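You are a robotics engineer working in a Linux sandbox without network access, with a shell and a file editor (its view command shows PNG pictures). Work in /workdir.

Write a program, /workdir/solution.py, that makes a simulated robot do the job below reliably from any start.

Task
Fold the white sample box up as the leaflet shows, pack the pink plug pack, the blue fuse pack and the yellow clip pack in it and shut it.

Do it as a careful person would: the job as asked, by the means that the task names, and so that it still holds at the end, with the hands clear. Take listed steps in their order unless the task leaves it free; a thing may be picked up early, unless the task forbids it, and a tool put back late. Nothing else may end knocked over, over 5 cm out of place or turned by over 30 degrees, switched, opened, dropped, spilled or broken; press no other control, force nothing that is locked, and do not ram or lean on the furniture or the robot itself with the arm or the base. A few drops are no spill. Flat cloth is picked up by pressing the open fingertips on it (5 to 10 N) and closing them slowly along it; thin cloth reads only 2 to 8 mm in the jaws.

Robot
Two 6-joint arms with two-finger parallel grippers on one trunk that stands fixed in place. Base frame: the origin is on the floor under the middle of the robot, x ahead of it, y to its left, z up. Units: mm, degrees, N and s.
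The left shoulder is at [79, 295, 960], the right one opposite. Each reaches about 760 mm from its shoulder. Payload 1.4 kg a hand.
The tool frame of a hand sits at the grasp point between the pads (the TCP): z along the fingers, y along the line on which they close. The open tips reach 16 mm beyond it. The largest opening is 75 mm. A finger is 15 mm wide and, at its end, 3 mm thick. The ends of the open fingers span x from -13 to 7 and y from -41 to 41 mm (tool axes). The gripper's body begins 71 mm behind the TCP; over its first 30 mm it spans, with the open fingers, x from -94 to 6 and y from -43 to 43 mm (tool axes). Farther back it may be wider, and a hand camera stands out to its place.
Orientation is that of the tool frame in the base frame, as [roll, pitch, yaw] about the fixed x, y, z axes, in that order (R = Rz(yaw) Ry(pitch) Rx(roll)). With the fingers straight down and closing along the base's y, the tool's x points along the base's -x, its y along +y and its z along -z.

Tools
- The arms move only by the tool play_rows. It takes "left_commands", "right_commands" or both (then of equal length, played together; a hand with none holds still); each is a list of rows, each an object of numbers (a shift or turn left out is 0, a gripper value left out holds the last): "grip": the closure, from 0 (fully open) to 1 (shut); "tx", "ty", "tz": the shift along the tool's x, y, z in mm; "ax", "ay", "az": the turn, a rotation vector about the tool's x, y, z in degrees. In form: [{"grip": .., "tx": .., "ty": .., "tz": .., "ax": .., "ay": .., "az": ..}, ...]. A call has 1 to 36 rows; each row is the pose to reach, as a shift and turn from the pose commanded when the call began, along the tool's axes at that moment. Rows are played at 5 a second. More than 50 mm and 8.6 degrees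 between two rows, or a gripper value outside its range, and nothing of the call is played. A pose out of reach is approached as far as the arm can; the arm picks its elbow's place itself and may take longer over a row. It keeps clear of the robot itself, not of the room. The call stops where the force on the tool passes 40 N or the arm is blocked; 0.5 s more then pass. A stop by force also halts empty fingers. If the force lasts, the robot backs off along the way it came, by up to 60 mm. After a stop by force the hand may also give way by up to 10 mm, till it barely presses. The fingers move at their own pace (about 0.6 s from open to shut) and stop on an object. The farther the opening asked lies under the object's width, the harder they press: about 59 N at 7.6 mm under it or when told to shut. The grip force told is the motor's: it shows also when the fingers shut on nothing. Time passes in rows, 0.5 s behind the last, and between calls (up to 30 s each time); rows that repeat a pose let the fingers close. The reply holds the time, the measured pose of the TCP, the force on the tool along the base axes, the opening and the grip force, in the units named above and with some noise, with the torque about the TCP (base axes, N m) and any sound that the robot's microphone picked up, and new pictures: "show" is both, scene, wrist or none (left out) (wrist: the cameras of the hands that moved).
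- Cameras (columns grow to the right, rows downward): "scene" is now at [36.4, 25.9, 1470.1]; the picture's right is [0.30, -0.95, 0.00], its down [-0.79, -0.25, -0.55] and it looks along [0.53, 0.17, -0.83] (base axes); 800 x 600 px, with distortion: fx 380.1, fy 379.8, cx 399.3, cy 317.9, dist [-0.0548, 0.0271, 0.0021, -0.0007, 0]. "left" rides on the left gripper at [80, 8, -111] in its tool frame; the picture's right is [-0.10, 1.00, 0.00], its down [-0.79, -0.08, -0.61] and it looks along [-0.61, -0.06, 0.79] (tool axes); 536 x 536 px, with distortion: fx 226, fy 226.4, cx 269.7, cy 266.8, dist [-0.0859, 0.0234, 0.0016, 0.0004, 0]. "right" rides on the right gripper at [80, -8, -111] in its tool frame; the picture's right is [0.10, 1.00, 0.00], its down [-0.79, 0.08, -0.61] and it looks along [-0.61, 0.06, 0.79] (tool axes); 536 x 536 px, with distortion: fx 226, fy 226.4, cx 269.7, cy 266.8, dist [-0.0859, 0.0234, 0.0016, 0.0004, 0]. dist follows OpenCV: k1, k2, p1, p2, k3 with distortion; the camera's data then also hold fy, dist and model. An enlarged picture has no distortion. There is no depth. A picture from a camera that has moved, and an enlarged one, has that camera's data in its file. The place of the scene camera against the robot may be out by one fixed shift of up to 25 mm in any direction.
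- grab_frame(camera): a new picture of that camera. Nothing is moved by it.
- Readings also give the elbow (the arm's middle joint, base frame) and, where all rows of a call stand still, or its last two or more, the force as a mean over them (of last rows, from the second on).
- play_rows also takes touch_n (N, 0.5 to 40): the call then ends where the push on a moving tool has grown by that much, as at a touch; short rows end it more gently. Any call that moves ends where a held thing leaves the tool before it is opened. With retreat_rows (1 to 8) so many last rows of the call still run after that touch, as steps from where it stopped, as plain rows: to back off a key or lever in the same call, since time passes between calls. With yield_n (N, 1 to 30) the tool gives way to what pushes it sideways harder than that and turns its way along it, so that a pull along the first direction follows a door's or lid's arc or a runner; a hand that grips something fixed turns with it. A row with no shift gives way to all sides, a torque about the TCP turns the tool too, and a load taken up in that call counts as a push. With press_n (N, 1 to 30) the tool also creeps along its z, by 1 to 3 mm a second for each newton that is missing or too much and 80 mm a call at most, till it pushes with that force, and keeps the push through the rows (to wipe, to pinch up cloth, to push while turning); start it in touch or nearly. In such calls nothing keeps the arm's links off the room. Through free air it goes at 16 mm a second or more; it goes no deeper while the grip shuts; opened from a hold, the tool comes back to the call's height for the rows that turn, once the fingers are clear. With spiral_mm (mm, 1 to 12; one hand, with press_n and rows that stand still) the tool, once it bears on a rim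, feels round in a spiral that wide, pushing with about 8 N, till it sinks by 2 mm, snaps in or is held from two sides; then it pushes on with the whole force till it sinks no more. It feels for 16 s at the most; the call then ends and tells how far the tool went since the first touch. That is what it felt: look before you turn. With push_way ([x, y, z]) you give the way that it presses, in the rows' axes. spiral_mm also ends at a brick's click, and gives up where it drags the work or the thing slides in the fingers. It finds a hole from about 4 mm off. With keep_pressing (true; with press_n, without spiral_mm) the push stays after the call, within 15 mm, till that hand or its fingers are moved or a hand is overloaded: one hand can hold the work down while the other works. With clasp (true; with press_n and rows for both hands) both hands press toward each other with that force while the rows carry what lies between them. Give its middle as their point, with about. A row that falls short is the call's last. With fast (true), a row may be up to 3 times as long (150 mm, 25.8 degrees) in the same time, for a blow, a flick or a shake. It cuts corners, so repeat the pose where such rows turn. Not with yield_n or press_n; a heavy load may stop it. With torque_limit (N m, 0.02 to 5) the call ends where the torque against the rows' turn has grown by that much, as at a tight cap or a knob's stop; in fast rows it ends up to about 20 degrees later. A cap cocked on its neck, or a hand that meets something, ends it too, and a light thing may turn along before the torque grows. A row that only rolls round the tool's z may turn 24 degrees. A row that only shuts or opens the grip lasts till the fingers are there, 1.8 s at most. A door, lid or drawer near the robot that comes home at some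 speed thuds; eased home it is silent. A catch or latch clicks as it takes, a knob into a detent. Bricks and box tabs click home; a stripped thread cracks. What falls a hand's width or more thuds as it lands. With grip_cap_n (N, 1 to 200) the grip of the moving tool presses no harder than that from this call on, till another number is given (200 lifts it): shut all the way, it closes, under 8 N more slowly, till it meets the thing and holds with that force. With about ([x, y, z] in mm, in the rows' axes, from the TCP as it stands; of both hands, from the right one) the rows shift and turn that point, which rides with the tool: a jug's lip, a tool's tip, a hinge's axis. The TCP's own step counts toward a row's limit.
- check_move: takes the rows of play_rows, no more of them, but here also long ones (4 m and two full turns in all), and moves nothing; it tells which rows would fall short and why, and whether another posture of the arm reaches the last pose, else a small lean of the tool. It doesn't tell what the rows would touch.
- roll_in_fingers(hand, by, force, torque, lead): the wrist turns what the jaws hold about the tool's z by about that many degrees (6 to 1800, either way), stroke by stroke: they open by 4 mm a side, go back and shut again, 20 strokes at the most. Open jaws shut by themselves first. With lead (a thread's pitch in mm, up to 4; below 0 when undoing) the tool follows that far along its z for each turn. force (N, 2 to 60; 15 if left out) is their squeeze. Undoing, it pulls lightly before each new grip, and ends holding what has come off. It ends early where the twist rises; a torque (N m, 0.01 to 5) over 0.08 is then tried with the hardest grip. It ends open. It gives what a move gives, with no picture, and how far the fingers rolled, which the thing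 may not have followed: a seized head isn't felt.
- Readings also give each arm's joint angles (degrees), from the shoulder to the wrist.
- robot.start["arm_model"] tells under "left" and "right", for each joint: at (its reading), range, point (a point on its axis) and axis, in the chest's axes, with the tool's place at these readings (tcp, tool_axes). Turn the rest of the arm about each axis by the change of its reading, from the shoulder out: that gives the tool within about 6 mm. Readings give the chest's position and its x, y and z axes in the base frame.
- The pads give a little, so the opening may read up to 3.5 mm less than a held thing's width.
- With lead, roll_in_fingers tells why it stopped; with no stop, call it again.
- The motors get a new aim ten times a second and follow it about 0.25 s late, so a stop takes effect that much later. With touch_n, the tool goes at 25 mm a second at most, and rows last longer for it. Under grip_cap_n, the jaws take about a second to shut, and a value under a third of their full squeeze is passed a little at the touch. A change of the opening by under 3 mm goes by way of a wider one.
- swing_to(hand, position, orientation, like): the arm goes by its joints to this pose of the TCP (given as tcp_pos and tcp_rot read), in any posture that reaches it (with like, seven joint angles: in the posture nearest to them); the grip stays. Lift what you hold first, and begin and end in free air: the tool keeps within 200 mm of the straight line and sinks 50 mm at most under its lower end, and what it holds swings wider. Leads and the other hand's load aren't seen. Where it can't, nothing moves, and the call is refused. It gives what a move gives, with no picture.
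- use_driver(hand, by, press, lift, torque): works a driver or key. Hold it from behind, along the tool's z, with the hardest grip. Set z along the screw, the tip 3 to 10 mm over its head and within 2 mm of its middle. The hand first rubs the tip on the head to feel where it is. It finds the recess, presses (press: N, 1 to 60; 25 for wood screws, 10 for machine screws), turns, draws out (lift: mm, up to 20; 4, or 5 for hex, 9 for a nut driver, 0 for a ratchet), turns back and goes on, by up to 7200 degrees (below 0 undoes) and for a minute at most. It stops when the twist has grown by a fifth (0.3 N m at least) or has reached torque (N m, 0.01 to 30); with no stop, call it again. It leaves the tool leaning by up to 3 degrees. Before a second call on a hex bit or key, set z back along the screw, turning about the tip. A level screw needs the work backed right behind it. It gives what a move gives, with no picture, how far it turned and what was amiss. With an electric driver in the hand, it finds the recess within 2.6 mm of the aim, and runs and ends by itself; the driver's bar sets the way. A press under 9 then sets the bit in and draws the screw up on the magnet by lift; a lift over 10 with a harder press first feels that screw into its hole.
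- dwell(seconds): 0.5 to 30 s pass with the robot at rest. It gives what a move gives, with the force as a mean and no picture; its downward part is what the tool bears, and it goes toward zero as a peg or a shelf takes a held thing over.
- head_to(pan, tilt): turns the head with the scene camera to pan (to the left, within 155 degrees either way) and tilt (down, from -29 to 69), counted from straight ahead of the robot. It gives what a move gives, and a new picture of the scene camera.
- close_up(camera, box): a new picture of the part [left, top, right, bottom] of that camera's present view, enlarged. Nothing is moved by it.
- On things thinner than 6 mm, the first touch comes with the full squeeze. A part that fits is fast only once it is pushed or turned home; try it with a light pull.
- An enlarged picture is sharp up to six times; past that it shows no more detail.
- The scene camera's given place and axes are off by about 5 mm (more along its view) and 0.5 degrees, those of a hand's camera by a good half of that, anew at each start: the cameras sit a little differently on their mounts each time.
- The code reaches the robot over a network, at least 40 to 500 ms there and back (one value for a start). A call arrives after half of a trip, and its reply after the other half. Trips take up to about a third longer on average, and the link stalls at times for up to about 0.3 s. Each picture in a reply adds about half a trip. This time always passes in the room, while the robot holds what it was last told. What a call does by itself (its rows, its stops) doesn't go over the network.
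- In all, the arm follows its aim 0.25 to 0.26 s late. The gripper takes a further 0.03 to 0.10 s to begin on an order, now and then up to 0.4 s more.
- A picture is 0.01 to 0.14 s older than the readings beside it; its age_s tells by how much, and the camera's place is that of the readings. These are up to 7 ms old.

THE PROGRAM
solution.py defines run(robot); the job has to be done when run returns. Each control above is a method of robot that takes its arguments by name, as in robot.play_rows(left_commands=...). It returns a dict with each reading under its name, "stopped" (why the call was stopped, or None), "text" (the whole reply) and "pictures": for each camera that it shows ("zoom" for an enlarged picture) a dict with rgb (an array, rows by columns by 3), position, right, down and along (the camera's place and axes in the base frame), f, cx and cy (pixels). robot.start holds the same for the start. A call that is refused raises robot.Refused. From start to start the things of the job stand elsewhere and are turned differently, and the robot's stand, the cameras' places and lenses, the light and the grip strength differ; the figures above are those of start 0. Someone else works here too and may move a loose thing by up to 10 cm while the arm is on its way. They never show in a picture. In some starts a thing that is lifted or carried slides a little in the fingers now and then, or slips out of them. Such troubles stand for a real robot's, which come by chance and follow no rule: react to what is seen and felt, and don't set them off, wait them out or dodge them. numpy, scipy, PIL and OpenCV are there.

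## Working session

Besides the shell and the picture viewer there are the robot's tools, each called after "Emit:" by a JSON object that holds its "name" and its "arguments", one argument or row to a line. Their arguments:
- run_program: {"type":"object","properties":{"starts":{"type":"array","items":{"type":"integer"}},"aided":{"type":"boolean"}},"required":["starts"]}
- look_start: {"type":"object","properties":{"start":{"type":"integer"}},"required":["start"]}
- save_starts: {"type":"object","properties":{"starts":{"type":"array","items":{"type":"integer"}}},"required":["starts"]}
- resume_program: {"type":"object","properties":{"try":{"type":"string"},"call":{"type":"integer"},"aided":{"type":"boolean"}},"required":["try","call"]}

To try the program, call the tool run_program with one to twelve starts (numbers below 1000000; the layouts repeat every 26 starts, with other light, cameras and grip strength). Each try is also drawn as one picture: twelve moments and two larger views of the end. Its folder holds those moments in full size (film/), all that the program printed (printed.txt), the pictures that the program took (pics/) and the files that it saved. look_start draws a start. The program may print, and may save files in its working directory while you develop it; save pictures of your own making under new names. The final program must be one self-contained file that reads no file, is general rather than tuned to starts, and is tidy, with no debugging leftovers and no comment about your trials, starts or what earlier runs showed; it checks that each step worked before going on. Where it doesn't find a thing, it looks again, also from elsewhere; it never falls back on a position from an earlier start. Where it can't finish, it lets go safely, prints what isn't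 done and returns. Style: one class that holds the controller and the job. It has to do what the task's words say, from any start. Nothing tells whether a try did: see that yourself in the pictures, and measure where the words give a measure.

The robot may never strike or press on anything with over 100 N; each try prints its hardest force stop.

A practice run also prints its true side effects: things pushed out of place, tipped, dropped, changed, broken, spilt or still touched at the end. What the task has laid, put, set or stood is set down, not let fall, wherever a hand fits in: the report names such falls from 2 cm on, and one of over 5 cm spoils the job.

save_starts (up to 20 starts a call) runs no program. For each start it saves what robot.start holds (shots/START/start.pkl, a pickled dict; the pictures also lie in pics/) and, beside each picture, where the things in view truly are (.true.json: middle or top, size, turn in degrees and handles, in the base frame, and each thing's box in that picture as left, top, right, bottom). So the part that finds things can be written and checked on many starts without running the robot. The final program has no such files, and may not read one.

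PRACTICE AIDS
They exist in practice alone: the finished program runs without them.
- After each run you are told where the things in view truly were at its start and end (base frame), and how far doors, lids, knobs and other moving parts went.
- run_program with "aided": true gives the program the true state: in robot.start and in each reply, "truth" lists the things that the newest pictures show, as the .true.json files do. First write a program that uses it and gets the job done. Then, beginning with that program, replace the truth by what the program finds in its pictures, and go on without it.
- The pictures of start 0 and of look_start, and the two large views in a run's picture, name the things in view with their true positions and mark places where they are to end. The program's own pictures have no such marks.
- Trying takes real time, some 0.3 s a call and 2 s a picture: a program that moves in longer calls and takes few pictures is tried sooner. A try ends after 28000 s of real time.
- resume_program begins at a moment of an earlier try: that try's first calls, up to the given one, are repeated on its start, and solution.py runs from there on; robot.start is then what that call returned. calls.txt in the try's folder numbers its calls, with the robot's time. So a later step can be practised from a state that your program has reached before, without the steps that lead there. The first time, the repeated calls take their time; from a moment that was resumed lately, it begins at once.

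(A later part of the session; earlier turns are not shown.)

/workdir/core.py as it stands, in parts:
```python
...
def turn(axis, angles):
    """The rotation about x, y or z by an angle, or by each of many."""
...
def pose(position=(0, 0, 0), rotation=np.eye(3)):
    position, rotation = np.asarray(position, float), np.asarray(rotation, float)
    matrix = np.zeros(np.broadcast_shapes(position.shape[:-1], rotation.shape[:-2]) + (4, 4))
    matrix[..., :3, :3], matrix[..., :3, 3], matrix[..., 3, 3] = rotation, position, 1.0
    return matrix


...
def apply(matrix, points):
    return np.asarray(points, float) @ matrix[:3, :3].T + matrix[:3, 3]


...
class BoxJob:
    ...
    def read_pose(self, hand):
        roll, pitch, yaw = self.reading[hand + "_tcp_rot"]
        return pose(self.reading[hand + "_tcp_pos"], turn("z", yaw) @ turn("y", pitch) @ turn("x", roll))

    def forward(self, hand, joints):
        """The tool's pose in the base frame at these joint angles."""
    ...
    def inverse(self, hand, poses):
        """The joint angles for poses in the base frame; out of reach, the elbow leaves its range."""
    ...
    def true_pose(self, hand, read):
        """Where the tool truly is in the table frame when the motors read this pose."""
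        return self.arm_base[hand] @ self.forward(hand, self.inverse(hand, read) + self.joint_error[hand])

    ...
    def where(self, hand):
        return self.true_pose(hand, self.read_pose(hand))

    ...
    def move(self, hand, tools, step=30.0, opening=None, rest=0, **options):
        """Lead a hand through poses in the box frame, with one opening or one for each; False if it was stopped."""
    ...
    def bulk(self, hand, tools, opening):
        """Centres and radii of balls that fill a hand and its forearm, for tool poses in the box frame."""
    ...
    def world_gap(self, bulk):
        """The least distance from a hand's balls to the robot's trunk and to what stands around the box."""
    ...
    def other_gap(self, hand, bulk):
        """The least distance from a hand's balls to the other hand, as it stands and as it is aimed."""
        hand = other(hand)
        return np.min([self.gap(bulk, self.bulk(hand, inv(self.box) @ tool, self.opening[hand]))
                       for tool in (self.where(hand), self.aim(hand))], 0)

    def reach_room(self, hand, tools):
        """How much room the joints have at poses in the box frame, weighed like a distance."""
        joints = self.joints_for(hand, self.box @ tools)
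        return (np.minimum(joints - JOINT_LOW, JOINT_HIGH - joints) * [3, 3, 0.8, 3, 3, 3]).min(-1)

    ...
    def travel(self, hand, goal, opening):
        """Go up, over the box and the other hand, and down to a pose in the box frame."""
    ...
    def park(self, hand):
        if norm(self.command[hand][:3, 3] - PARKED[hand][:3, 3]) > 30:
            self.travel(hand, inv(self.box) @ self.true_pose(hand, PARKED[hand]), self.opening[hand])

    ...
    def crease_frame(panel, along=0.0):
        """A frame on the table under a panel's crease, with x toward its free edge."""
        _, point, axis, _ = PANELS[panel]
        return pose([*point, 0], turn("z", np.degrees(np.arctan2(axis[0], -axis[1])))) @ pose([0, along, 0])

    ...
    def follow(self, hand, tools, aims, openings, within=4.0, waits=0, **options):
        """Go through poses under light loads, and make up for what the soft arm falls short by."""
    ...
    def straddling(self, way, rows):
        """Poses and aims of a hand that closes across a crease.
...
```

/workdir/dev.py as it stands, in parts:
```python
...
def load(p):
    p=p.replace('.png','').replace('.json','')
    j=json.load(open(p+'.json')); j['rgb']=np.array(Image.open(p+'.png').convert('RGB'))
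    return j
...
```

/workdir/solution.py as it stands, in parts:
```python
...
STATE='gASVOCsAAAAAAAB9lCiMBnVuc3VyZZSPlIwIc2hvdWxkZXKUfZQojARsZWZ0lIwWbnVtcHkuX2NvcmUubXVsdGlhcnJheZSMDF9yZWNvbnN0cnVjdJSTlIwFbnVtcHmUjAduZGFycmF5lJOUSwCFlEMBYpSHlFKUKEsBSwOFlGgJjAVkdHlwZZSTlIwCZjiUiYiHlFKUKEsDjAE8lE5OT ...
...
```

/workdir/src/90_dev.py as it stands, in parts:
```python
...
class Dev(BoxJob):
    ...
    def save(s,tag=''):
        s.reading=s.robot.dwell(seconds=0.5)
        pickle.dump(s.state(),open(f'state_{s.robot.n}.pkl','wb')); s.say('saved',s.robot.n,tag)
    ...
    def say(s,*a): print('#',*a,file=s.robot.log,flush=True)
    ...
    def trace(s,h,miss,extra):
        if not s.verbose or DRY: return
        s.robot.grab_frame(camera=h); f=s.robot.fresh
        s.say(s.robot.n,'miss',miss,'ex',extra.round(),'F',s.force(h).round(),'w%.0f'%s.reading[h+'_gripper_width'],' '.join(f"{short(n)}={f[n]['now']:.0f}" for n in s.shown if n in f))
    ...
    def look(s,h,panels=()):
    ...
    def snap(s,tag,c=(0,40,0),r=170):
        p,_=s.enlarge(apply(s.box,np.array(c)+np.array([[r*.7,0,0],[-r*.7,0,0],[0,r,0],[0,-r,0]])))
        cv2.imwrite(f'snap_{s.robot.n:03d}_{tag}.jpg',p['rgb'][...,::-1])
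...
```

View /workdir/pics/m.jpg

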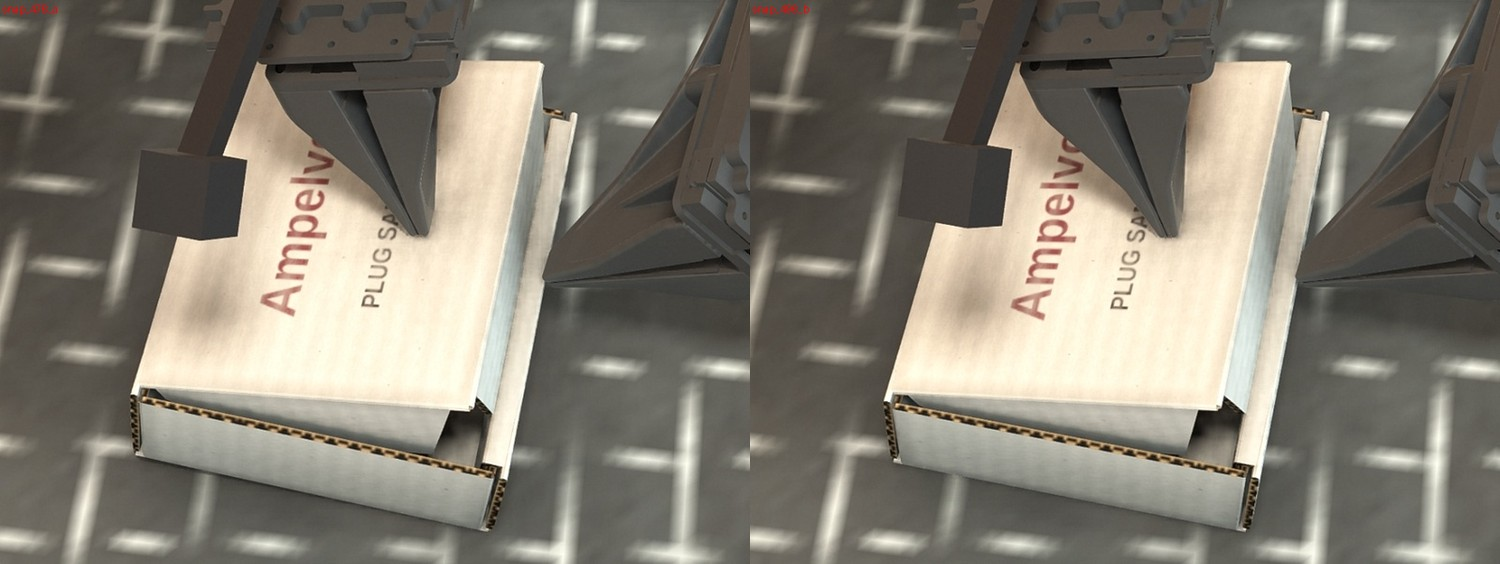

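View /workdir/runs/061_start7/film.png

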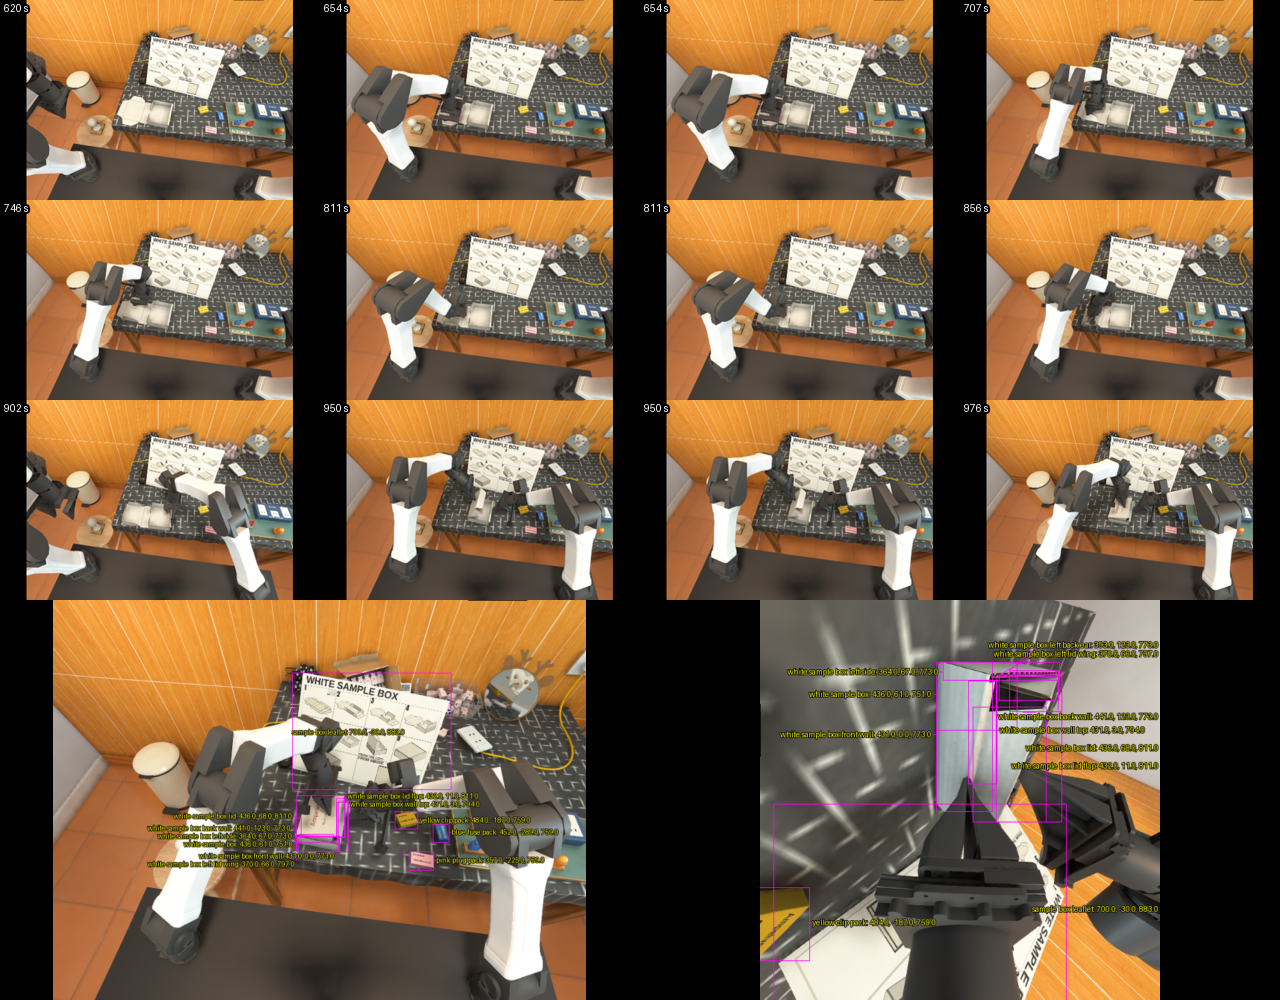

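```bash
cd /workdir && cat > exp/e39.py <<'E'

def outer(x,z,r,w,*rest): return (x-w*np.cos(np.radians(r)),z-w*np.sin(np.radians(r)),r,w,*rest)
def run(robot):
    j=Dev(robot,STATE); z=np.zeros(3)
    def go(way,rows,**k):
        rows=np.array(rows,float); tools,aims=j.straddling(way,rows[:,:6]); h=way[0]
        j.say(h,'room',j.reach_room(h,aims).min().round(),'gap',j.other_gap(h,j.bulk(h,tools,20)).min().round(),j.world_gap(j.bulk(h,tools,20)).min().round())
        j.follow(h,tools,aims,rows[:,3],rows[:,6],rows[:,7],**k)
    j.shown=['back','lid','flap','near wing','far wing']
    R=('right',j.crease_frame('front'),1,8)
    L=('left',j.crease_frame('back'),-1,0)
    go(R,[(10,40,-45,0,0,0,9,0),(8,60,-45,0,0,0,3,0),(-7,60,-45,0,1,0,9,0),(-10,60,-45,0,2,0,9,0),(-12,60,-45,0,3,0,9,0)])
    j.snap('a',(0,0,30),110)
    go(L,[(-84,68,-20,0,0,3.5,19,0)])
    go(R,[(20,70,-45,0,0,0,9,0)])
    go(L,[(-87,58,-20,0,0,3.5,19,0),(-88,47,-20,0,0,4,19,1),(-88,47,-20,0,0,10,19,1)]); j.save(); j.snap('b',(0,0,30),110)
    go(L,[(-88,47,-20,0,0,2,19,0),(-88,70,-20,0,0,0,19,0),(-60,140,-20,0,0,0,19,1)]); j.snap('c',(0,0,30),110)
E
./b e39 061 471 room
```

```text
Traceback (most recent call last):
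  File "<string>", line 9, in <module>
    k,s=pickle.load(g)
        ~~~~~~~~~~~^^^
EOFError: Ran out of input
```

Emit:
{"name": "resume_program", "arguments": {
  "try": "runs/061_start7",
  "call": 470,
  "aided": true
}}

```text
start 7: the program ran to its end; ended at 960 s after 1 calls; force stops 0; side effects: sample box lid is still touched; picture: runs/062_start7/film.png
truly, at the start (base frame, mm): white sample box middle [458.0, 43.0, 751.0], turned -5.0 degrees; pink plug pack middle [357.0, -225.0, 759.0], turned -95.0 degrees; white sample box inside top [458.0, 44.0, 753.0], turned -5.0 degrees; blue fuse pack middle [452.0, -289.0, 759.0], turned 8.0 degrees; yellow clip pack middle [484.0, -187.0, 759.0], turned -68.0 degrees; blue trial plug middle [405.0, -365.0, 794.0], turned -90.0 degrees; white sample box left side middle [365.0, 50.0, 751.0], turned to -0.0 degrees (shut 90.0, open 0.0); white sample box left front ear middle [358.0, -35.0, 751.0], turned to -0.0 degrees (shut 90.0, open 0.0); red trial plug middle [405.0, -430.0, 794.0], turned -90.0 degrees; white sample box left back ear middle [372.0, 133.0, 751.0], turned to 0.0 degrees (shut 90.0, open 0.0); white sample box inner wall middle [447.0, -90.0, 751.0], turned to 0.0 degrees (shut 90.0, open 0.0); white twin adaptor middle [507.0, -400.0, 786.0], turned -90.0 degrees; white sample box front wall middle [451.0, -40.0, 751.0], turned to -0.0 degrees (shut 90.0, open 0.0); white sample box wall top middle [449.0, -65.0, 751.0], turned to -0.0 degrees (shut 90.0, open 0.0); white sample box back wall middle [465.0, 126.0, 751.0], turned to -0.0 degrees (shut 90.0, open 0.0); white sample box left lid wing middle [389.0, 213.0, 751.0], turned to 0.0 degrees (shut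 90.0, open 0.0)
truly, at the end (base frame, mm): white sample box middle [435.0, 62.0, 751.0], turned 17.0 degrees; pink plug pack middle [357.0, -225.0, 759.0], turned -95.0 degrees; white sample box inside top [435.0, 63.0, 753.0], turned 17.0 degrees; blue fuse pack middle [452.0, -289.0, 759.0], turned 8.0 degrees; yellow clip pack middle [484.0, -187.0, 759.0], turned -68.0 degrees; white sample box lid middle [433.0, 68.0, 811.0], turned to 72.6 degrees (shut 90.0, open 0.0); white sample box lid flap middle [449.0, 14.0, 810.0], turned to 98.0 degrees (shut 90.0, open 0.0); white sample box wall top middle [452.0, 6.0, 795.0], turned to 89.1 degrees (shut 90.0, open 0.0); white sample box inner wall middle [451.0, 9.0, 773.0], turned to 89.9 degrees (shut 90.0, open 0.0); white sample box front wall middle [453.0, 2.0, 773.0], turned to 89.3 degrees (shut 90.0, open 0.0); white sample box left lid wing middle [372.0, 42.0, 797.0], turned to 93.2 degrees (shut 90.0, open 0.0); white sample box right lid wing middle [500.0, 81.0, 797.0], turned to 87.7 degrees (shut 90.0, open 0.0); white sample box left side middle [366.0, 41.0, 773.0], turned to 89.2 degrees (shut 90.0, open 0.0); white sample box right side middle [504.0, 82.0, 773.0], turned to 89.2 degrees (shut 90.0, open 0.0); white sample box back wall middle [417.0, 120.0, 773.0], turned to 90.5 degrees (shut 90.0, open 0.0); white sample box left back ear middle [373.0, 104.0, 773.0], turned to 90.0 degrees (shut 90.0, open 0.0)
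truly, parts that move: white sample box left side turns from 90 (shut) to 0 (open) degrees: -0 at the start, -0 to 89.2 on the way, 89.2 at the end; white sample box left front ear turns from 90 (shut) to 0 (open) degrees: -0 at the start, -0 to -0 on the way, -0 at the end; white sample box left back ear turns from 90 (shut) to 0 (open) degrees: 0 at the start, 0 to 90 on the way, 90 at the end; white sample box inner wall turns from 90 (shut) to 0 (open) degrees: 0 at the start, 0 to 89.9 on the way, 89.9 at the end; white sample box front wall turns from 90 (shut) to 0 (open) degrees: -0 at the start, -0 to 90.5 on the way, 89.3 at the end; white sample box wall top turns from 90 (shut) to 0 (open) degrees: -0 at the start, -0 to 90.9 on the way, 89.1 at the end; white sample box back wall turns from 90 (shut) to 0 (open) degrees: -0 at the start, -0.3 to 90.6 on the way, 90.5 at the end; white sample box left lid wing turns from 90 (shut) to 0 (open) degrees: 0 at the start, 0 to 93.2 on the way, 93.2 at the end
STUCK the right hand was stopped on its way
```

```bash
cd /workdir && ./b e39 061 470 room
```

```text
# right room 50.0 gap 14.0 63.0
# left room 32.0 gap 10.0 118.0
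# right room 51.0 gap 59.0 86.0
# left room 32.0 gap 44.0 97.0
# left room 24.0 gap 42.0 97.0
dry ok 0s
```

```bash
cd /workdir && sed -i 's/,-45,0,/,-55,0,/g' exp/e39.py && ./b e39 061 470 room
```

```text
# right room 46.0 gap 16.0 39.0
# left room 32.0 gap 12.0 118.0
# right room 46.0 gap 60.0 69.0
# left room 32.0 gap 44.0 97.0
# left room 24.0 gap 42.0 97.0
dry ok 0s
```

```bash
cd /workdir && sed -i 's/,-20,0,/,-26,0,/g' exp/e39.py && ./b e39 061 470 room
```

```text
# right room 46.0 gap 16.0 39.0
# left room 36.0 gap 13.0 113.0
# right room 46.0 gap 57.0 69.0
# left room 36.0 gap 44.0 92.0
# left room 29.0 gap 43.0 92.0
dry ok 0s
```

Emit:
{"name": "resume_program", "arguments": {
  "try": "runs/061_start7",
  "call": 470,
  "aided": true
}}

```text
start 7: the program ran to its end; ended at 1001 s after 52 calls; force stops 0; side effects: sample box lid is still touched; picture: runs/063_start7/film.png
truly, at the start (base frame, mm): white sample box middle [458.0, 43.0, 751.0], turned -5.0 degrees; pink plug pack middle [357.0, -225.0, 759.0], turned -95.0 degrees; white sample box inside top [458.0, 44.0, 753.0], turned -5.0 degrees; blue fuse pack middle [452.0, -289.0, 759.0], turned 8.0 degrees; yellow clip pack middle [484.0, -187.0, 759.0], turned -68.0 degrees; blue trial plug middle [405.0, -365.0, 794.0], turned -90.0 degrees; white sample box left side middle [365.0, 50.0, 751.0], turned to -0.0 degrees (shut 90.0, open 0.0); white sample box left front ear middle [358.0, -35.0, 751.0], turned to -0.0 degrees (shut 90.0, open 0.0); red trial plug middle [405.0, -430.0, 794.0], turned -90.0 degrees; white sample box left back ear middle [372.0, 133.0, 751.0], turned to 0.0 degrees (shut 90.0, open 0.0); white sample box inner wall middle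 [447.0, -90.0, 751.0], turned to 0.0 degrees (shut 90.0, open 0.0); white twin adaptor middle [507.0, -400.0, 786.0], turned -90.0 degrees; white sample box front wall middle [451.0, -40.0, 751.0], turned to -0.0 degrees (shut 90.0, open 0.0); white sample box wall top middle [449.0, -65.0, 751.0], turned to -0.0 degrees (shut 90.0, open 0.0); white sample box back wall middle [465.0, 126.0, 751.0], turned to -0.0 degrees (shut 90.0, open 0.0); white sample box left lid wing middle [389.0, 213.0, 751.0], turned to 0.0 degrees (shut 90.0, open 0.0)
truly, at the end (base frame, mm): white sample box middle [433.0, 23.0, 751.0], turned -5.0 degrees; pink plug pack middle [357.0, -225.0, 759.0], turned -95.0 degrees; white sample box inside top [433.0, 24.0, 753.0], turned -5.0 degrees; blue fuse pack middle [452.0, -289.0, 759.0], turned 8.0 degrees; yellow clip pack middle [484.0, -187.0, 759.0], turned -68.0 degrees; white sample box wall top middle [428.0, -36.0, 794.0], turned to 93.0 degrees (shut 90.0, open 0.0); white sample box lid flap middle [434.0, 29.0, 879.0], turned to 95.2 degrees (shut 90.0, open 0.0); white sample box lid middle [438.0, 71.0, 840.0], turned to 51.7 degrees (shut 90.0, open 0.0); white sample box front wall middle [427.0, -39.0, 773.0], turned to 89.3 degrees (shut 90.0, open 0.0); white sample box inner wall middle [428.0, -32.0, 773.0], turned to 86.1 degrees (shut 90.0, open 0.0); white sample box left front ear middle [383.0, -31.0, 773.0], turned to 89.5 degrees (shut 90.0, open 0.0); white sample box left lid wing middle [370.0, 63.0, 835.0], turned to 93.1 degrees (shut 90.0, open 0.0); white sample box right lid wing middle [504.0, 50.0, 835.0], turned to 87.6 degrees (shut 90.0, open 0.0); white sample box right side middle [504.0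, 16.0, 773.0], turned to 89.4 degrees (shut 90.0, open 0.0); white sample box left side middle [362.0, 29.0, 773.0], turned to 89.4 degrees (shut 90.0, open 0.0); white sample box back wall middle [440.0, 92.0, 772.0], turned to 68.6 degrees (shut 90.0, open 0.0)
truly, parts that move: white sample box left side turns from 90 (shut) to 0 (open) degrees: -0 at the start, -0 to 89.4 on the way, 89.4 at the end; white sample box left front ear turns from 90 (shut) to 0 (open) degrees: -0 at the start, -0 to 89.5 on the way, 89.5 at the end; white sample box left back ear turns from 90 (shut) to 0 (open) degrees: 0 at the start, 0 to 90.3 on the way, 89.4 at the end; white sample box inner wall turns from 90 (shut) to 0 (open) degrees: 0 at the start, 0 to 89.9 on the way, 86.1 at the end; white sample box front wall turns from 90 (shut) to 0 (open) degrees: -0 at the start, -0 to 89.3 on the way, 89.3 at the end; white sample box wall top turns from 90 (shut) to 0 (open) degrees: -0 at the start, -0 to 93 on the way, 93 at the end; white sample box back wall turns from 90 (shut) to 0 (open) degrees: -0 at the start, -0 to 90.7 on the way, 68.6 at the end; white sample box left lid wing turns from 90 (shut) to 0 (open) degrees: 0 at the start, 0 to 93.2 on the way, 93.1 at the end
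```

```bash
cd /workdir && W=200 ./lg; ./wm 3 - 'snap*.jpg'
```

```text
/workdir/runs/063_start7
# right room 46.0 gap 16.0 39.0
# 472 miss [-2.1 -2.2  5.2] ex [-1. -1.  3.] F [0. 0. 1.] w0 back=91 lid=72 flap=96 NW=93
# 474 miss [-2.  -0.2  6. ] ex [-2. -1.  7.] F [ 1. -1.  0.] w0 back=91 lid=72 flap=96 NW=93
# 476 miss [-0.8 -0.1  1.1] ex [-3. -1.  7.] F [ 2.  1. -1.] w0 back=91 lid=72 flap=96 NW=93
# 478 miss [ 2.5 -1.3 -4.5] ex [-1. -2.  5.] F [-0. -0.  1.] w0 back=91 lid=72 flap=96 NW=93
# 480 miss [ 1.2 -1.8 -3.6] ex [-1. -3.  3.] F [-4. -2.  2.] w0 back=90 lid=72 flap=96 NW=93
# 482 miss [ 1.  -0.5 -3.4] ex [-0. -4.  1.] F [-1. -5.  2.] w0 back=90 lid=73 flap=96 NW=93
# left room 36.0 gap 10.0 113.0
# 485 miss [ 0.7 -2.8 -5.1] ex [ 0. -2. -3.] F [3. 1. 7.] w0 back=89 lid=73 flap=95 NW=93
# right room 46.0 gap 53.0 69.0
# 487 miss [-2.7 -1.2  8. ] ex [-2. -1.  5.] F [ 2.  1. -0.] w0 back=89 lid=73 flap=95 NW=93
# left room 36.0 gap 43.0 92.0
# 489 miss [  1.3  -4.6 -14. ] ex [ 1. -3. -5.] F [ 0.  3. 10.] w0 back=91 lid=72 flap=97 NW=93
# 491 miss [  1.3  -5.  -24.5] ex [  2.  -6. -10.] F [-1.  6. 16.] w0 back=91 lid=72 flap=96 NW=93
# 493 miss [  1.2  -4.5 -24.2] ex [  2.  -8. -15.] F [-4.  7. 17.] w0 back=91 lid=72 flap=96 NW=93
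# 495 miss [  1.   -4.3 -24.1] ex [  3. -11. -16.] F [-3.  8. 19.] w0 back=91 lid=72 flap=96 NW=93
# 497 miss [  0.9  -3.8 -24.1] ex [  3. -13. -16.] F [-3.  9. 20.] w0 back=91 lid=72 flap=96 NW=93
# 499 miss [  1.8  -3.9 -23.1] ex [  4. -16. -16.] F [-2.  9. 26.] w0 back=91 lid=72 flap=96 NW=93
# 501 miss [  1.8  -3.5 -23.2] ex [  6. -16. -16.] F [-2. 10. 26.] w0 back=91 lid=72 flap=96 NW=93
# 503 miss [  1.6  -3.3 -23.2] ex [  6. -16. -16.] F [-2.  9. 26.] w0 back=91 lid=72 flap=95 NW=93
# 505 miss [  1.5  -3.1 -23.2] ex [  7. -16. -16.] F [-2.  9. 26.] w0 back=91 lid=72 flap=95 NW=93
# saved 506 
# left room 29.0 gap 43.0 92.0
# 509 miss [  0.6  -3.5 -24.7] ex [ 0. -2. -5.] F [-1.  3. 11.] w0 back=91 lid=72 flap=95 NW=93 FW=88
# 511 miss [  0.5  -3.1 -24.3] ex [  1.  -4. -10.] F [-1.  6. 14.] w0 back=91 lid=72 flap=95 NW=93 FW=88
# 513 miss [  0.4  -2.8 -24.4] ex [  1.  -6. -15.] F [-2.  6. 14.] w0 back=91 lid=72 flap=95 NW=93 FW=88
# 515 miss [  0.5  -2.6 -24.3] ex [  1.  -7. -16.] F [-2.  6. 16.] w0 back=91 lid=72 flap=95 NW=93 FW=88
# 517 miss [ 0.6  7.6 -2.6] ex [  2.  -3. -16.] F [-4.  2.  3.] w0 back=91 lid=72 flap=95 NW=93 FW=88
# 519 miss [ 1.2  5.6 20.8] ex [  2.   1. -11.] F [ 0. -0. -0.] w0 back=72 lid=54 flap=95 NW=93 FW=88
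# 521 miss [-0.1  2.  15.8] ex [ 2.  2. -6.] F [-0. -0. -0.] w0 back=69 lid=52 flap=95 NW=93 FW=88
```

View /workdir/pics/m.jpg

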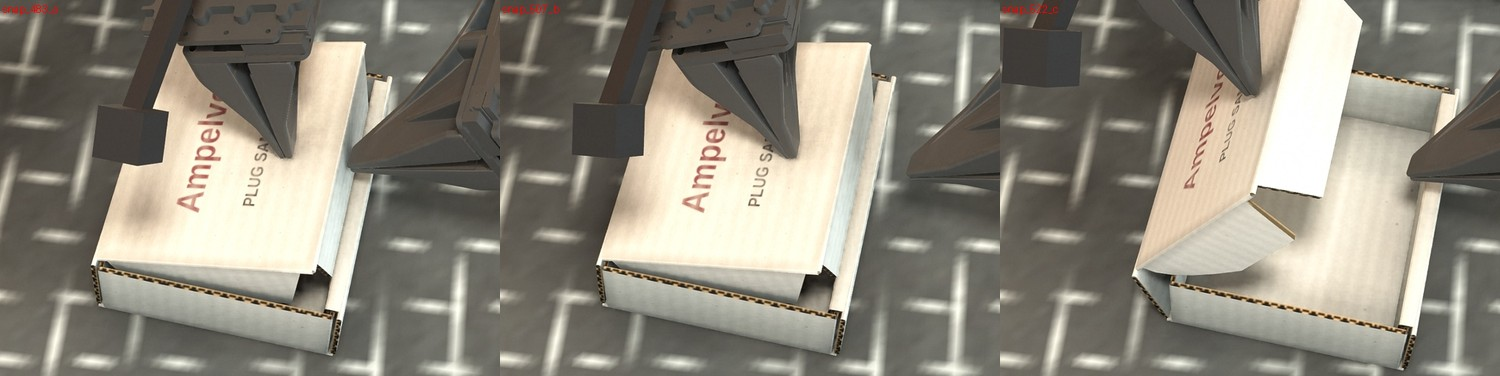

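```bash
cd /workdir && cat > exp/e39.py <<'E'

def run(robot):
    j=Dev(robot,STATE); z=np.zeros(3)
    def go(way,rows,**k):
        rows=np.array(rows,float); tools,aims=j.straddling(way,rows[:,:6]); h=way[0]
        j.say(h,'room',j.reach_room(h,aims).min().round(),'gap',j.other_gap(h,j.bulk(h,aims,0)).min().round(),j.world_gap(j.bulk(h,tools,20)).min().round())
        for t,a,r in zip(tools,aims,rows):
            j.move(h,[a],10.,r[3],5*int(r[7])); j.trace(h,apply(t,(0,0,16))-apply(inv(j.box)@j.where(h),(0,0,16)),z)
    j.shown=['back','lid','flap','near wing','far wing']
    R=('right',j.crease_frame('front'),1,8)
    L=('left',j.crease_frame('back'),-1,0)
    go(R,[(10,45,-55,0,0,0,9,0),(8,60,-55,0,0,0,3,0),(-7,60,-55,0,1,0,9,0),(-10,60,-55,0,2,0,9,0),(-12,60,-55,0,3.5,0,9,0)])
    j.snap('a',(0,0,30),110)
    go(L,[(-80,68,-26,0,0,2.5,19,0),(-82,62,-26,0,0,3.5,19,0)])
    go(R,[(20,70,-55,0,0,0,9,0)])
    go(L,[(-86,55,-26,0,0,3.5,19,0),(-88,47,-26,0,0,4,19,1),(-88,47,-26,0,1,10,19,1)]); j.save(); j.snap('b',(0,0,30),110)
    go(L,[(-88,47,-26,0,0,2,19,0),(-88,50,-26,0,0,0,19,0),(-88,62,-26,0,0,0,19,1)]); j.snap('c',(0,0,30),110)
E
./b e39 061 468 room
```

```text
# right room 46.0 gap 15.0 44.0
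# left room 36.0 gap 25.0 107.0
# right room 46.0 gap 69.0 69.0
# left room 36.0 gap 68.0 92.0
# left room 35.0 gap 52.0 92.0
dry ok 0s
```

Emit:
{"name": "resume_program", "arguments": {
  "try": "runs/061_start7",
  "call": 468,
  "aided": true
}}

```text
start 7: the program ran to its end; ended at 980 s after 32 calls; force stops 0; side effects: sample box lid is still touched; picture: runs/064_start7/film.png
truly, at the start (base frame, mm): white sample box middle [458.0, 43.0, 751.0], turned -5.0 degrees; pink plug pack middle [357.0, -225.0, 759.0], turned -95.0 degrees; white sample box inside top [458.0, 44.0, 753.0], turned -5.0 degrees; blue fuse pack middle [452.0, -289.0, 759.0], turned 8.0 degrees; yellow clip pack middle [484.0, -187.0, 759.0], turned -68.0 degrees; blue trial plug middle [405.0, -365.0, 794.0], turned -90.0 degrees; white sample box left side middle [365.0, 50.0, 751.0], turned to -0.0 degrees (shut 90.0, open 0.0); white sample box left front ear middle [358.0, -35.0, 751.0], turned to -0.0 degrees (shut 90.0, open 0.0); red trial plug middle [405.0, -430.0, 794.0], turned -90.0 degrees; white sample box left back ear middle [372.0, 133.0, 751.0], turned to 0.0 degrees (shut 90.0, open 0.0); white sample box inner wall middle [447.0, -90.0, 751.0], turned to 0.0 degrees (shut 90.0, open 0.0); white twin adaptor middle [507.0, -400.0, 786.0], turned -90.0 degrees; white sample box front wall middle [451.0, -40.0, 751.0], turned to -0.0 degrees (shut 90.0, open 0.0); white sample box wall top middle [449.0, -65.0, 751.0], turned to -0.0 degrees (shut 90.0, open 0.0); white sample box back wall middle [465.0, 126.0, 751.0], turned to -0.0 degrees (shut 90.0, open 0.0); white sample box left lid wing middle [389.0, 213.0, 751.0],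 turned to 0.0 degrees (shut 90.0, open 0.0)
truly, at the end (base frame, mm): white sample box middle [435.0, 63.0, 751.0], turned -5.0 degrees; pink plug pack middle [357.0, -225.0, 759.0], turned -95.0 degrees; blue fuse pack middle [452.0, -289.0, 759.0], turned 8.0 degrees; yellow clip pack middle [484.0, -187.0, 759.0], turned -68.0 degrees; white sample box lid middle [436.0, 70.0, 800.0], turned to 86.0 degrees (shut 90.0, open 0.0); white sample box lid flap middle [431.0, 14.0, 789.0], turned to 96.0 degrees (shut 90.0, open 0.0); white sample box wall top middle [430.0, 5.0, 795.0], turned to 89.1 degrees (shut 90.0, open 0.0); white sample box inner wall middle [431.0, 9.0, 773.0], turned to 90.0 degrees (shut 90.0, open 0.0); white sample box front wall middle [430.0, 2.0, 773.0], turned to 89.3 degrees (shut 90.0, open 0.0); white sample box left front ear middle [386.0, 9.0, 773.0], turned to 89.5 degrees (shut 90.0, open 0.0); white sample box left lid wing middle [369.0, 71.0, 785.0], turned to 93.1 degrees (shut 90.0, open 0.0); white sample box right side middle [507.0, 57.0, 773.0], turned to 89.5 degrees (shut 90.0, open 0.0); white sample box left side middle [364.0, 69.0, 773.0], turned to 89.5 degrees (shut 90.0, open 0.0); white sample box back wall middle [440.0, 125.0, 773.0], turned to 88.3 degrees (shut 90.0, open 0.0); white sample box left back ear middle [393.0, 125.0, 773.0], turned to 89.6 degrees (shut 90.0, open 0.0); sample box leaflet middle [700.0, -30.0, 883.0], turned -100.0 degrees
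truly, parts that move: white sample box left side turns from 90 (shut) to 0 (open) degrees: -0 at the start, -0 to 89.5 on the way, 89.5 at the end; white sample box left front ear turns from 90 (shut) to 0 (open) degrees: -0 at the start, -0 to 89.5 on the way, 89.5 at the end; white sample box left back ear turns from 90 (shut) to 0 (open) degrees: 0 at the start, 0 to 90 on the way, 89.6 at the end; white sample box inner wall turns from 90 (shut) to 0 (open) degrees: 0 at the start, 0 to 90 on the way, 90 at the end; white sample box front wall turns from 90 (shut) to 0 (open) degrees: -0 at the start, -0 to 90.5 on the way, 89.3 at the end; white sample box wall top turns from 90 (shut) to 0 (open) degrees: -0 at the start, -0 to 90.9 on the way, 89.1 at the end; white sample box back wall turns from 90 (shut) to 0 (open) degrees: -0 at the start, -0.3 to 90.6 on the way, 88.3 at the end; white sample box left lid wing turns from 90 (shut) to 0 (open) degrees: 0 at the start, 0 to 93.2 on the way, 93.1 at the end
```

```bash
cd /workdir && W=200 ./lg; ./wm 3 - 'snap*.jpg'
```

```text
/workdir/runs/064_start7
# right room 46.0 gap 15.0 44.0
# 470 miss [-2.6 -1.7  5. ] ex [0. 0. 0.] F [0. 0. 1.] w0 back=91 lid=68 flap=96 NW=93 FW=88
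# 472 miss [-0.8 -0.7 10.8] ex [0. 0. 0.] F [ 0. -1. -0.] w0 back=91 lid=68 flap=96 NW=93 FW=88
# 474 miss [-1.4 -2.7  3.9] ex [0. 0. 0.] F [ 0. -1. -1.] w0 back=91 lid=68 flap=96 NW=93 FW=88
# 476 miss [-0.9 -3.   2.7] ex [0. 0. 0.] F [-2. -0. -1.] w0 back=91 lid=68 flap=101 NW=93 FW=88
# 478 miss [-0.6 -6.3  1.1] ex [0. 0. 0.] F [-1. -1.  0.] w0 back=91 lid=68 flap=112 NW=93 FW=88
# left room 36.0 gap 25.0 107.0
# 481 miss [ 1.6 -2.3  2.4] ex [0. 0. 0.] F [0. 1. 2.] w0 back=89 lid=78 flap=114 NW=93 FW=88
# 483 miss [ 2.7 -4.3  8.5] ex [0. 0. 0.] F [ 1. -0.  1.] w0 back=87 lid=90 flap=96 NW=93 FW=88
# right room 46.0 gap 64.0 69.0
# 485 miss [-1.9 -1.3  7.9] ex [0. 0. 0.] F [-1. -0. -0.] w0 back=87 lid=90 flap=96 NW=93 FW=88
# left room 36.0 gap 64.0 92.0
# 487 miss [ 2.6 -6.   8.9] ex [0. 0. 0.] F [-3. -0.  1.] w0 back=91 lid=91 flap=96 NW=93 FW=88
# 489 miss [ 3.1 -7.1  4.3] ex [0. 0. 0.] F [-1.  2.  4.] w0 back=91 lid=93 flap=96 NW=93 FW=88
# 491 miss [ 3.6 -8.3  5.4] ex [0. 0. 0.] F [ 1.  2. 12.] w0 back=91 lid=93 flap=96 NW=93 FW=88
# saved 492 
# left room 35.0 gap 50.0 92.0
# 495 miss [ 2.3 -6.9  3.4] ex [0. 0. 0.] F [3. 0. 2.] w0 back=91 lid=93 flap=96 NW=93 FW=88
# 497 miss [ 0.2 -3.1  2. ] ex [0. 0. 0.] F [ 3. -1.  0.] w0 back=90 lid=91 flap=96 NW=93 FW=88
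# 499 miss [-0.2 -2.4  4.7] ex [0. 0. 0.] F [-0.  1.  0.] w0 back=88 lid=86 flap=96 NW=93 FW=88
```

View /workdir/pics/m.jpg

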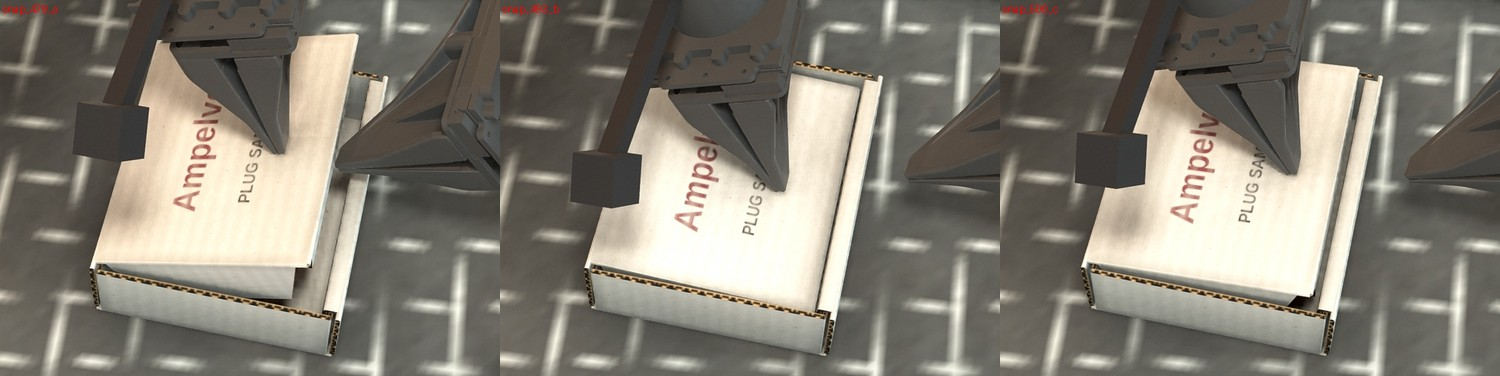

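```bash
cd /workdir; W=170 ./lg runs/060_start7 | grep LOOK; grep -c heard runs/064_start7/log.txt; python3 - <<'E'
import json,glob
f=glob.glob('shots/7/pics/*scene*.true.json')[0]
for t in json.load(open(f)) if isinstance(json.load(open(f)),list) else json.load(open(f)).get('things',[]): print(t)
E
```

```text
# 331 LOOK [-45.3  20.1  -0.4] front=90 rim=91 inner=88 FS=89 FFE=90 FBE=83 NS=89 NFE=90 NBE=89
# 337 LOOK [-46.3  20.1  -0.3] front=90 rim=91 inner=88 FS=89 FFE=90 FBE=83 NS=89 NFE=90 NBE=89
# 343 LOOK [-47.   20.   -0.3] front=90 rim=91 inner=88 FS=89 FFE=90 FBE=83 NS=89 NFE=90 NBE=89 NW=11
# 348 LOOK [-47.5  20.   -0.3] front=90 rim=91 inner=88 FS=89 FFE=90 FBE=83 NS=89 NFE=90 NBE=89 NW=82
# 357 LOOK [-47.9  20.2  -0.3] front=89 rim=91 inner=88 FS=89 FFE=90 FBE=83 NS=89 NFE=90 NBE=89 NW=94
# 363 LOOK [-48.   20.2  -0.1] front=89 rim=91 inner=88 FS=89 FFE=90 FBE=83 NS=89 NFE=90 NBE=89 NW=94
# 368 LOOK [-48.   20.5  -0.1] front=89 rim=91 inner=88 FS=89 FFE=90 FBE=83 FW=8 NS=89 NFE=90 NBE=89 NW=94
# 373 LOOK [-58.8  13.3   5. ] front=89 rim=91 inner=88 FS=89 FFE=90 FBE=83 FW=35 NS=89 NFE=90 NBE=89 NW=93
# 378 LOOK [-59.1  13.3   5.1] front=89 rim=91 inner=88 FS=89 FFE=90 FBE=83 FW=81 NS=89 NFE=90 NBE=89 NW=93
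# 387 LOOK [-59.6  13.3   5.4] front=89 rim=91 inner=88 FS=89 FFE=90 FBE=83 FW=88 NS=89 NFE=90 NBE=89 NW=93
# 393 LOOK [-59.9  14.    5.4] front=89 rim=91 inner=88 flap=23 FS=89 FFE=90 FBE=83 FW=88 NS=89 NFE=90 NBE=89 NW=93
# 398 LOOK [-59.6  13.9   5.5] front=89 rim=90 inner=88 flap=86 FS=89 FFE=90 FBE=83 FW=88 NS=89 NFE=90 NBE=89 NW=93
# 407 LOOK [-59.6  13.9   5.5] front=89 rim=90 inner=88 flap=96 FS=89 FFE=90 FBE=83 FW=88 NS=89 NFE=90 NBE=89 NW=93
0
{'name': 'white sample box', 'centre': [458.0, 43.0, 751.0], 'size': [143.0, 123.0, 3.0], 'yaw': -5.0, 'tilt': 0, 'foot_top_z': [750.0, 753.0], 'box': [319, 290, 376, 345]}
{'name': 'pink plug pack', 'centre': [357.0, -225.0, 759.0], 'size': [62.0, 36.0, 19.0], 'yaw': -95.0, 'tilt': 0, 'foot_top_z': [750.0, 769.0], 'box': [468, 326, 505, 349]}
{'name': 'white sample box inside', 'top': [458.0, 44.0, 753.0], 'size': [116.0, 86.0], 'yaw': -5.0}
{'name': 'blue fuse pack', 'centre': [452.0, -289.0, 759.0], 'size': [50.0, 30.0, 18.0], 'yaw': 8.0, 'tilt': 0, 'foot_top_z': [750.0, 768.0], 'box': [493, 280, 517, 306]}
{'name': 'yellow clip pack', 'centre': [484.0, -187.0, 759.0], 'size': [55.0, 40.0, 19.0], 'yaw': -68.0, 'tilt': 0, 'foot_top_z': [750.0, 769.0], 'box': [437, 271, 470, 300]}
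{'name': 'blue trial plug', 'centre': [405.0, -365.0, 794.0], 'size': [28.0, 16.0, 58.0], 'yaw': -90.0, 'tilt': 0, 'foot_top_z': [764.0, 823.0], 'box': [544, 287, 559, 306]}
{'name': 'white sample box left side', 'centre': [365.0, 50.0, 751.0], 'moves': 'turns', 'axis': [0.08, 1.0, 0.0], 'pivot': [387.0, 49.0, 751.0], 'now': -0.0, 'shut_open': [90.0, 0.0], 'box': [312, 342, 376, 367]}
{'name': 'white sample box left front ear', 'centre': [358.0, -35.0, 751.0], 'handles': [[365.0, -56.0, 751.0]], 'moves': 'turns', 'axis': [-1.0, 0.08, 0.0], 'pivot': [360.0, -8.0, 751.0], 'now': -0.0, 'shut_open': [90.0, 0.0], 'box': [374, 342, 404, 363]}
{'name': 'red trial plug', 'centre': [405.0, -430.0, 794.0], 'size': [28.0, 16.0, 58.0], 'yaw': -90.0, 'tilt': 0, 'foot_top_z': [764.0, 823.0], 'box': [574, 282, 597, 302]}
{'name': 'white sample box left back ear', 'centre': [372.0, 133.0, 751.0], 'handles': [[383.0, 150.0, 751.0]], 'moves': 'turns', 'axis': [1.0, -0.08, 0.0], 'pivot': [370.0, 108.0, 751.0], 'now': 0.0, 'shut_open': [90.0, 0.0], 'box': [286, 348, 313, 367]}
{'name': 'white sample box inner wall', 'centre': [447.0, -90.0, 751.0], 'handles': [[446.0, -103.0, 751.0]], 'moves': 'turns', 'axis': [-1.0, 0.08, 0.0], 'pivot': [449.0, -68.0, 751.0], 'now': 0.0, 'shut_open': [90.0, 0.0], 'box': [397, 281, 423, 340]}
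{'name': 'white twin adaptor', 'centre': [507.0, -400.0, 786.0], 'size': [36.0, 66.0, 42.0], 'yaw': -90.0, 'tilt': 0, 'foot_top_z': [764.0, 807.0]}
{'name': 'white sample box front wall', 'centre': [451.0, -40.0, 751.0], 'moves': 'turns', 'axis': [-1.0, 0.08, 0.0], 'pivot': [453.0, -19.0, 751.0], 'now': -0.0, 'shut_open': [90.0, 0.0], 'box': [375, 279, 398, 343]}
{'name': 'white sample box wall top', 'centre': [449.0, -65.0, 751.0], 'moves': 'turns', 'axis': [-1.0, 0.08, 0.0], 'pivot': [449.0, -62.0, 751.0], 'now': -0.0, 'shut_open': [90.0, 0.0], 'box': [393, 281, 401, 340]}
{'name': 'white sample box back wall', 'centre': [465.0, 126.0, 751.0], 'moves': 'turns', 'axis': [1.0, -0.08, 0.0], 'pivot': [463.0, 104.0, 751.0], 'now': -0.0, 'shut_open': [90.0, 0.0], 'box': [288, 340, 297, 348]}
{'name': 'white sample box left lid wing', 'centre': [389.0, 213.0, 751.0], 'handles': [[379.0, 223.0, 751.0]], 'moves': 'turns', 'axis': [0.08, 1.0, 0.0], 'pivot': [405.0, 209.0, 751.0], 'now': 0.0, 'shut_open': [90.0, 0.0], 'box': [234, 346, 286, 365]}
```

```bash
cd /workdir && cat > exp/e40.py <<'E'

def outer(x,z,r,w,*rest): return (x-w*np.cos(np.radians(r)),z-w*np.sin(np.radians(r)),r,w,*rest)
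def run(robot):
    j=Dev(robot,STATE); z=np.zeros(3); rng=np.random.default_rng(1); data=[]
    j.park('left')
    for h,s in (('left',1),('right',-1)):
        q=j.inverse(h,j.command[h]); n=0
        while n<45:
            q2=q+rng.choice([-1,1],6)*rng.uniform(3,14,6)*(0.25 if n%5==4 else 1); P=j.forward(h,q2); T=inv(j.box)@j.true_pose(h,P)
            if j.reach_room(h,T)<10 or not(880<P[2,3]<1010 and 230<P[0,3]<480 and 60<s*P[1,3]<450) or P[2,2]>-.7 or j.world_gap(j.bulk(h,T,75))<25: continue
            j.move(h,[inv(j.box)@j.true_pose(h,j.forward(h,q+(q2-q)*t)) for t in np.linspace(0,1,4+4*(n%2))[1:]],40.,rest=5*(n%7==6))
            data.append((h,n,q,q2,j.inverse(h,j.read_pose(h)),j.reading[h+'_wrist_force'])); q=q2; n+=1
        j.park(h)
    pickle.dump(data,open('fric.pkl','wb')); j.save()
    def go(way,rows,**k):
        rows=np.array(rows,float); tools,aims=j.straddling(way,rows[:,:6]); h=way[0]
        j.say(h,'room',j.reach_room(h,aims).min().round(),'gap',j.other_gap(h,j.bulk(h,aims,0)).min().round())
        for t,a,r in zip(tools,aims,rows):
            j.move(h,[a],10.,r[3],5*int(r[7]),**k); j.trace(h,apply(t,(0,0,16))-apply(inv(j.box)@j.where(h),(0,0,16)),z)
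    def to(way,row): j.travel(way[0],j.straddling(way,[row])[0][0],row[3])
    j.shown=['back','lid','flap']
    R=('right',j.crease_frame('front'),1,8)
    j.verbose=False
    to(R,(-20,62,0,34,0,0)); go(R,[(-20,55,0,34,0,0,3,0),(-20,10,0,34,0,0,4,0),(-3.3,10,0,0,0,0,9,1)],grip_cap_n=40)
    S=pose([35,0,0],turn('z',-5)); j.box=j.box@S
    go(R,[(-1,17,-12,0,0,0,4,0)]); j.verbose=True
    L=('left',j.crease_frame('back'),-1,0)
    to(L,(178,40,-45,0,0,0)); go(L,[(172,12,-45,0,0,0,9,0),(130,16,-45,0,0,0,9,0)])
    go(R,[(-3.3,10,0,0,0,8,9,0)]); j.look('right'); j.verbose=False
    go(L,[(122,45,-45,0,0,-1.5,9,0),(104,80,-45,0,1,-1,9,0),(80,104,-43,0,1,-1,9,0),(54,119,-40,0,1.5,0,9,0),(6,131,-40,0,1.5,0,9,0),(-28,127,-42,0,2,1,6,0)])
    go(R,[outer(1.5,10,0,24,1,0,9,1),outer(1.5,46,0,24,1,0,3,0),outer(1.5,42,-22,40,1,0,3,0),outer(1.5,36,-45,40,1.5,0,3,0)]); j.verbose=True
    go(L,[(-70,97,-30,0,1.5,2,6,0),(-80,80,-26,0,1,2,5,0)]); j.save()
    go(R,[(14,50,-55,0,0,0,9,0),(8,66,-55,0,0,0,3,0),(-7,62,-55,0,1,0,9,0),(-11,62,-55,0,3,0,9,0)])
    go(L,[(-80,68,-26,0,0,2.5,19,0)])
    go(R,[(20,70,-55,0,0,0,9,0)])
    go(L,[(-86,55,-26,0,0,3.5,19,0),(-88,47,-26,0,1,8,19,1)]); j.save(); j.snap('b',(0,0,30),110)
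    go(L,[(-88,50,-26,0,0,0,19,0),(-88,62,-26,0,0,0,19,1),(-80,100,-26,0,0,0,19,1)]); j.snap('c',(0,0,30),110)
E
./b e40 060 398 room
```

```text
# right room 38.0 gap 344.0
# right room 46.0 gap 402.0
# left room 26.0 gap 248.0
# right room 35.0 gap 222.0
# left room 34.0 gap 42.0
# right room 29.0 gap 28.0
# left room 35.0 gap 7.0
# right room 47.0 gap 19.0
# left room 36.0 gap 28.0
# right room 47.0 gap 66.0
# left room 37.0 gap 68.0
# left room 33.0 gap 52.0
dry ok 1s
```

```bash
cd /workdir && sed -i 's/outer(1.5,36,-45,40,1.5,0,3,0)\]/outer(1.5,36,-52,36,1.5,0,3,0)]/; s/(-80,80,-26,0,1,2,5,0)/(-80,80,-32,0,1,2,5,0)/' exp/e40.py && ./b e40 060 398 'left room'
```

```text
# left room 26.0 gap 248.0
# left room 34.0 gap 42.0
# left room 37.0 gap 15.0
# left room 36.0 gap 28.0
# left room 37.0 gap 68.0
# left room 33.0 gap 52.0
dry ok 1s
```

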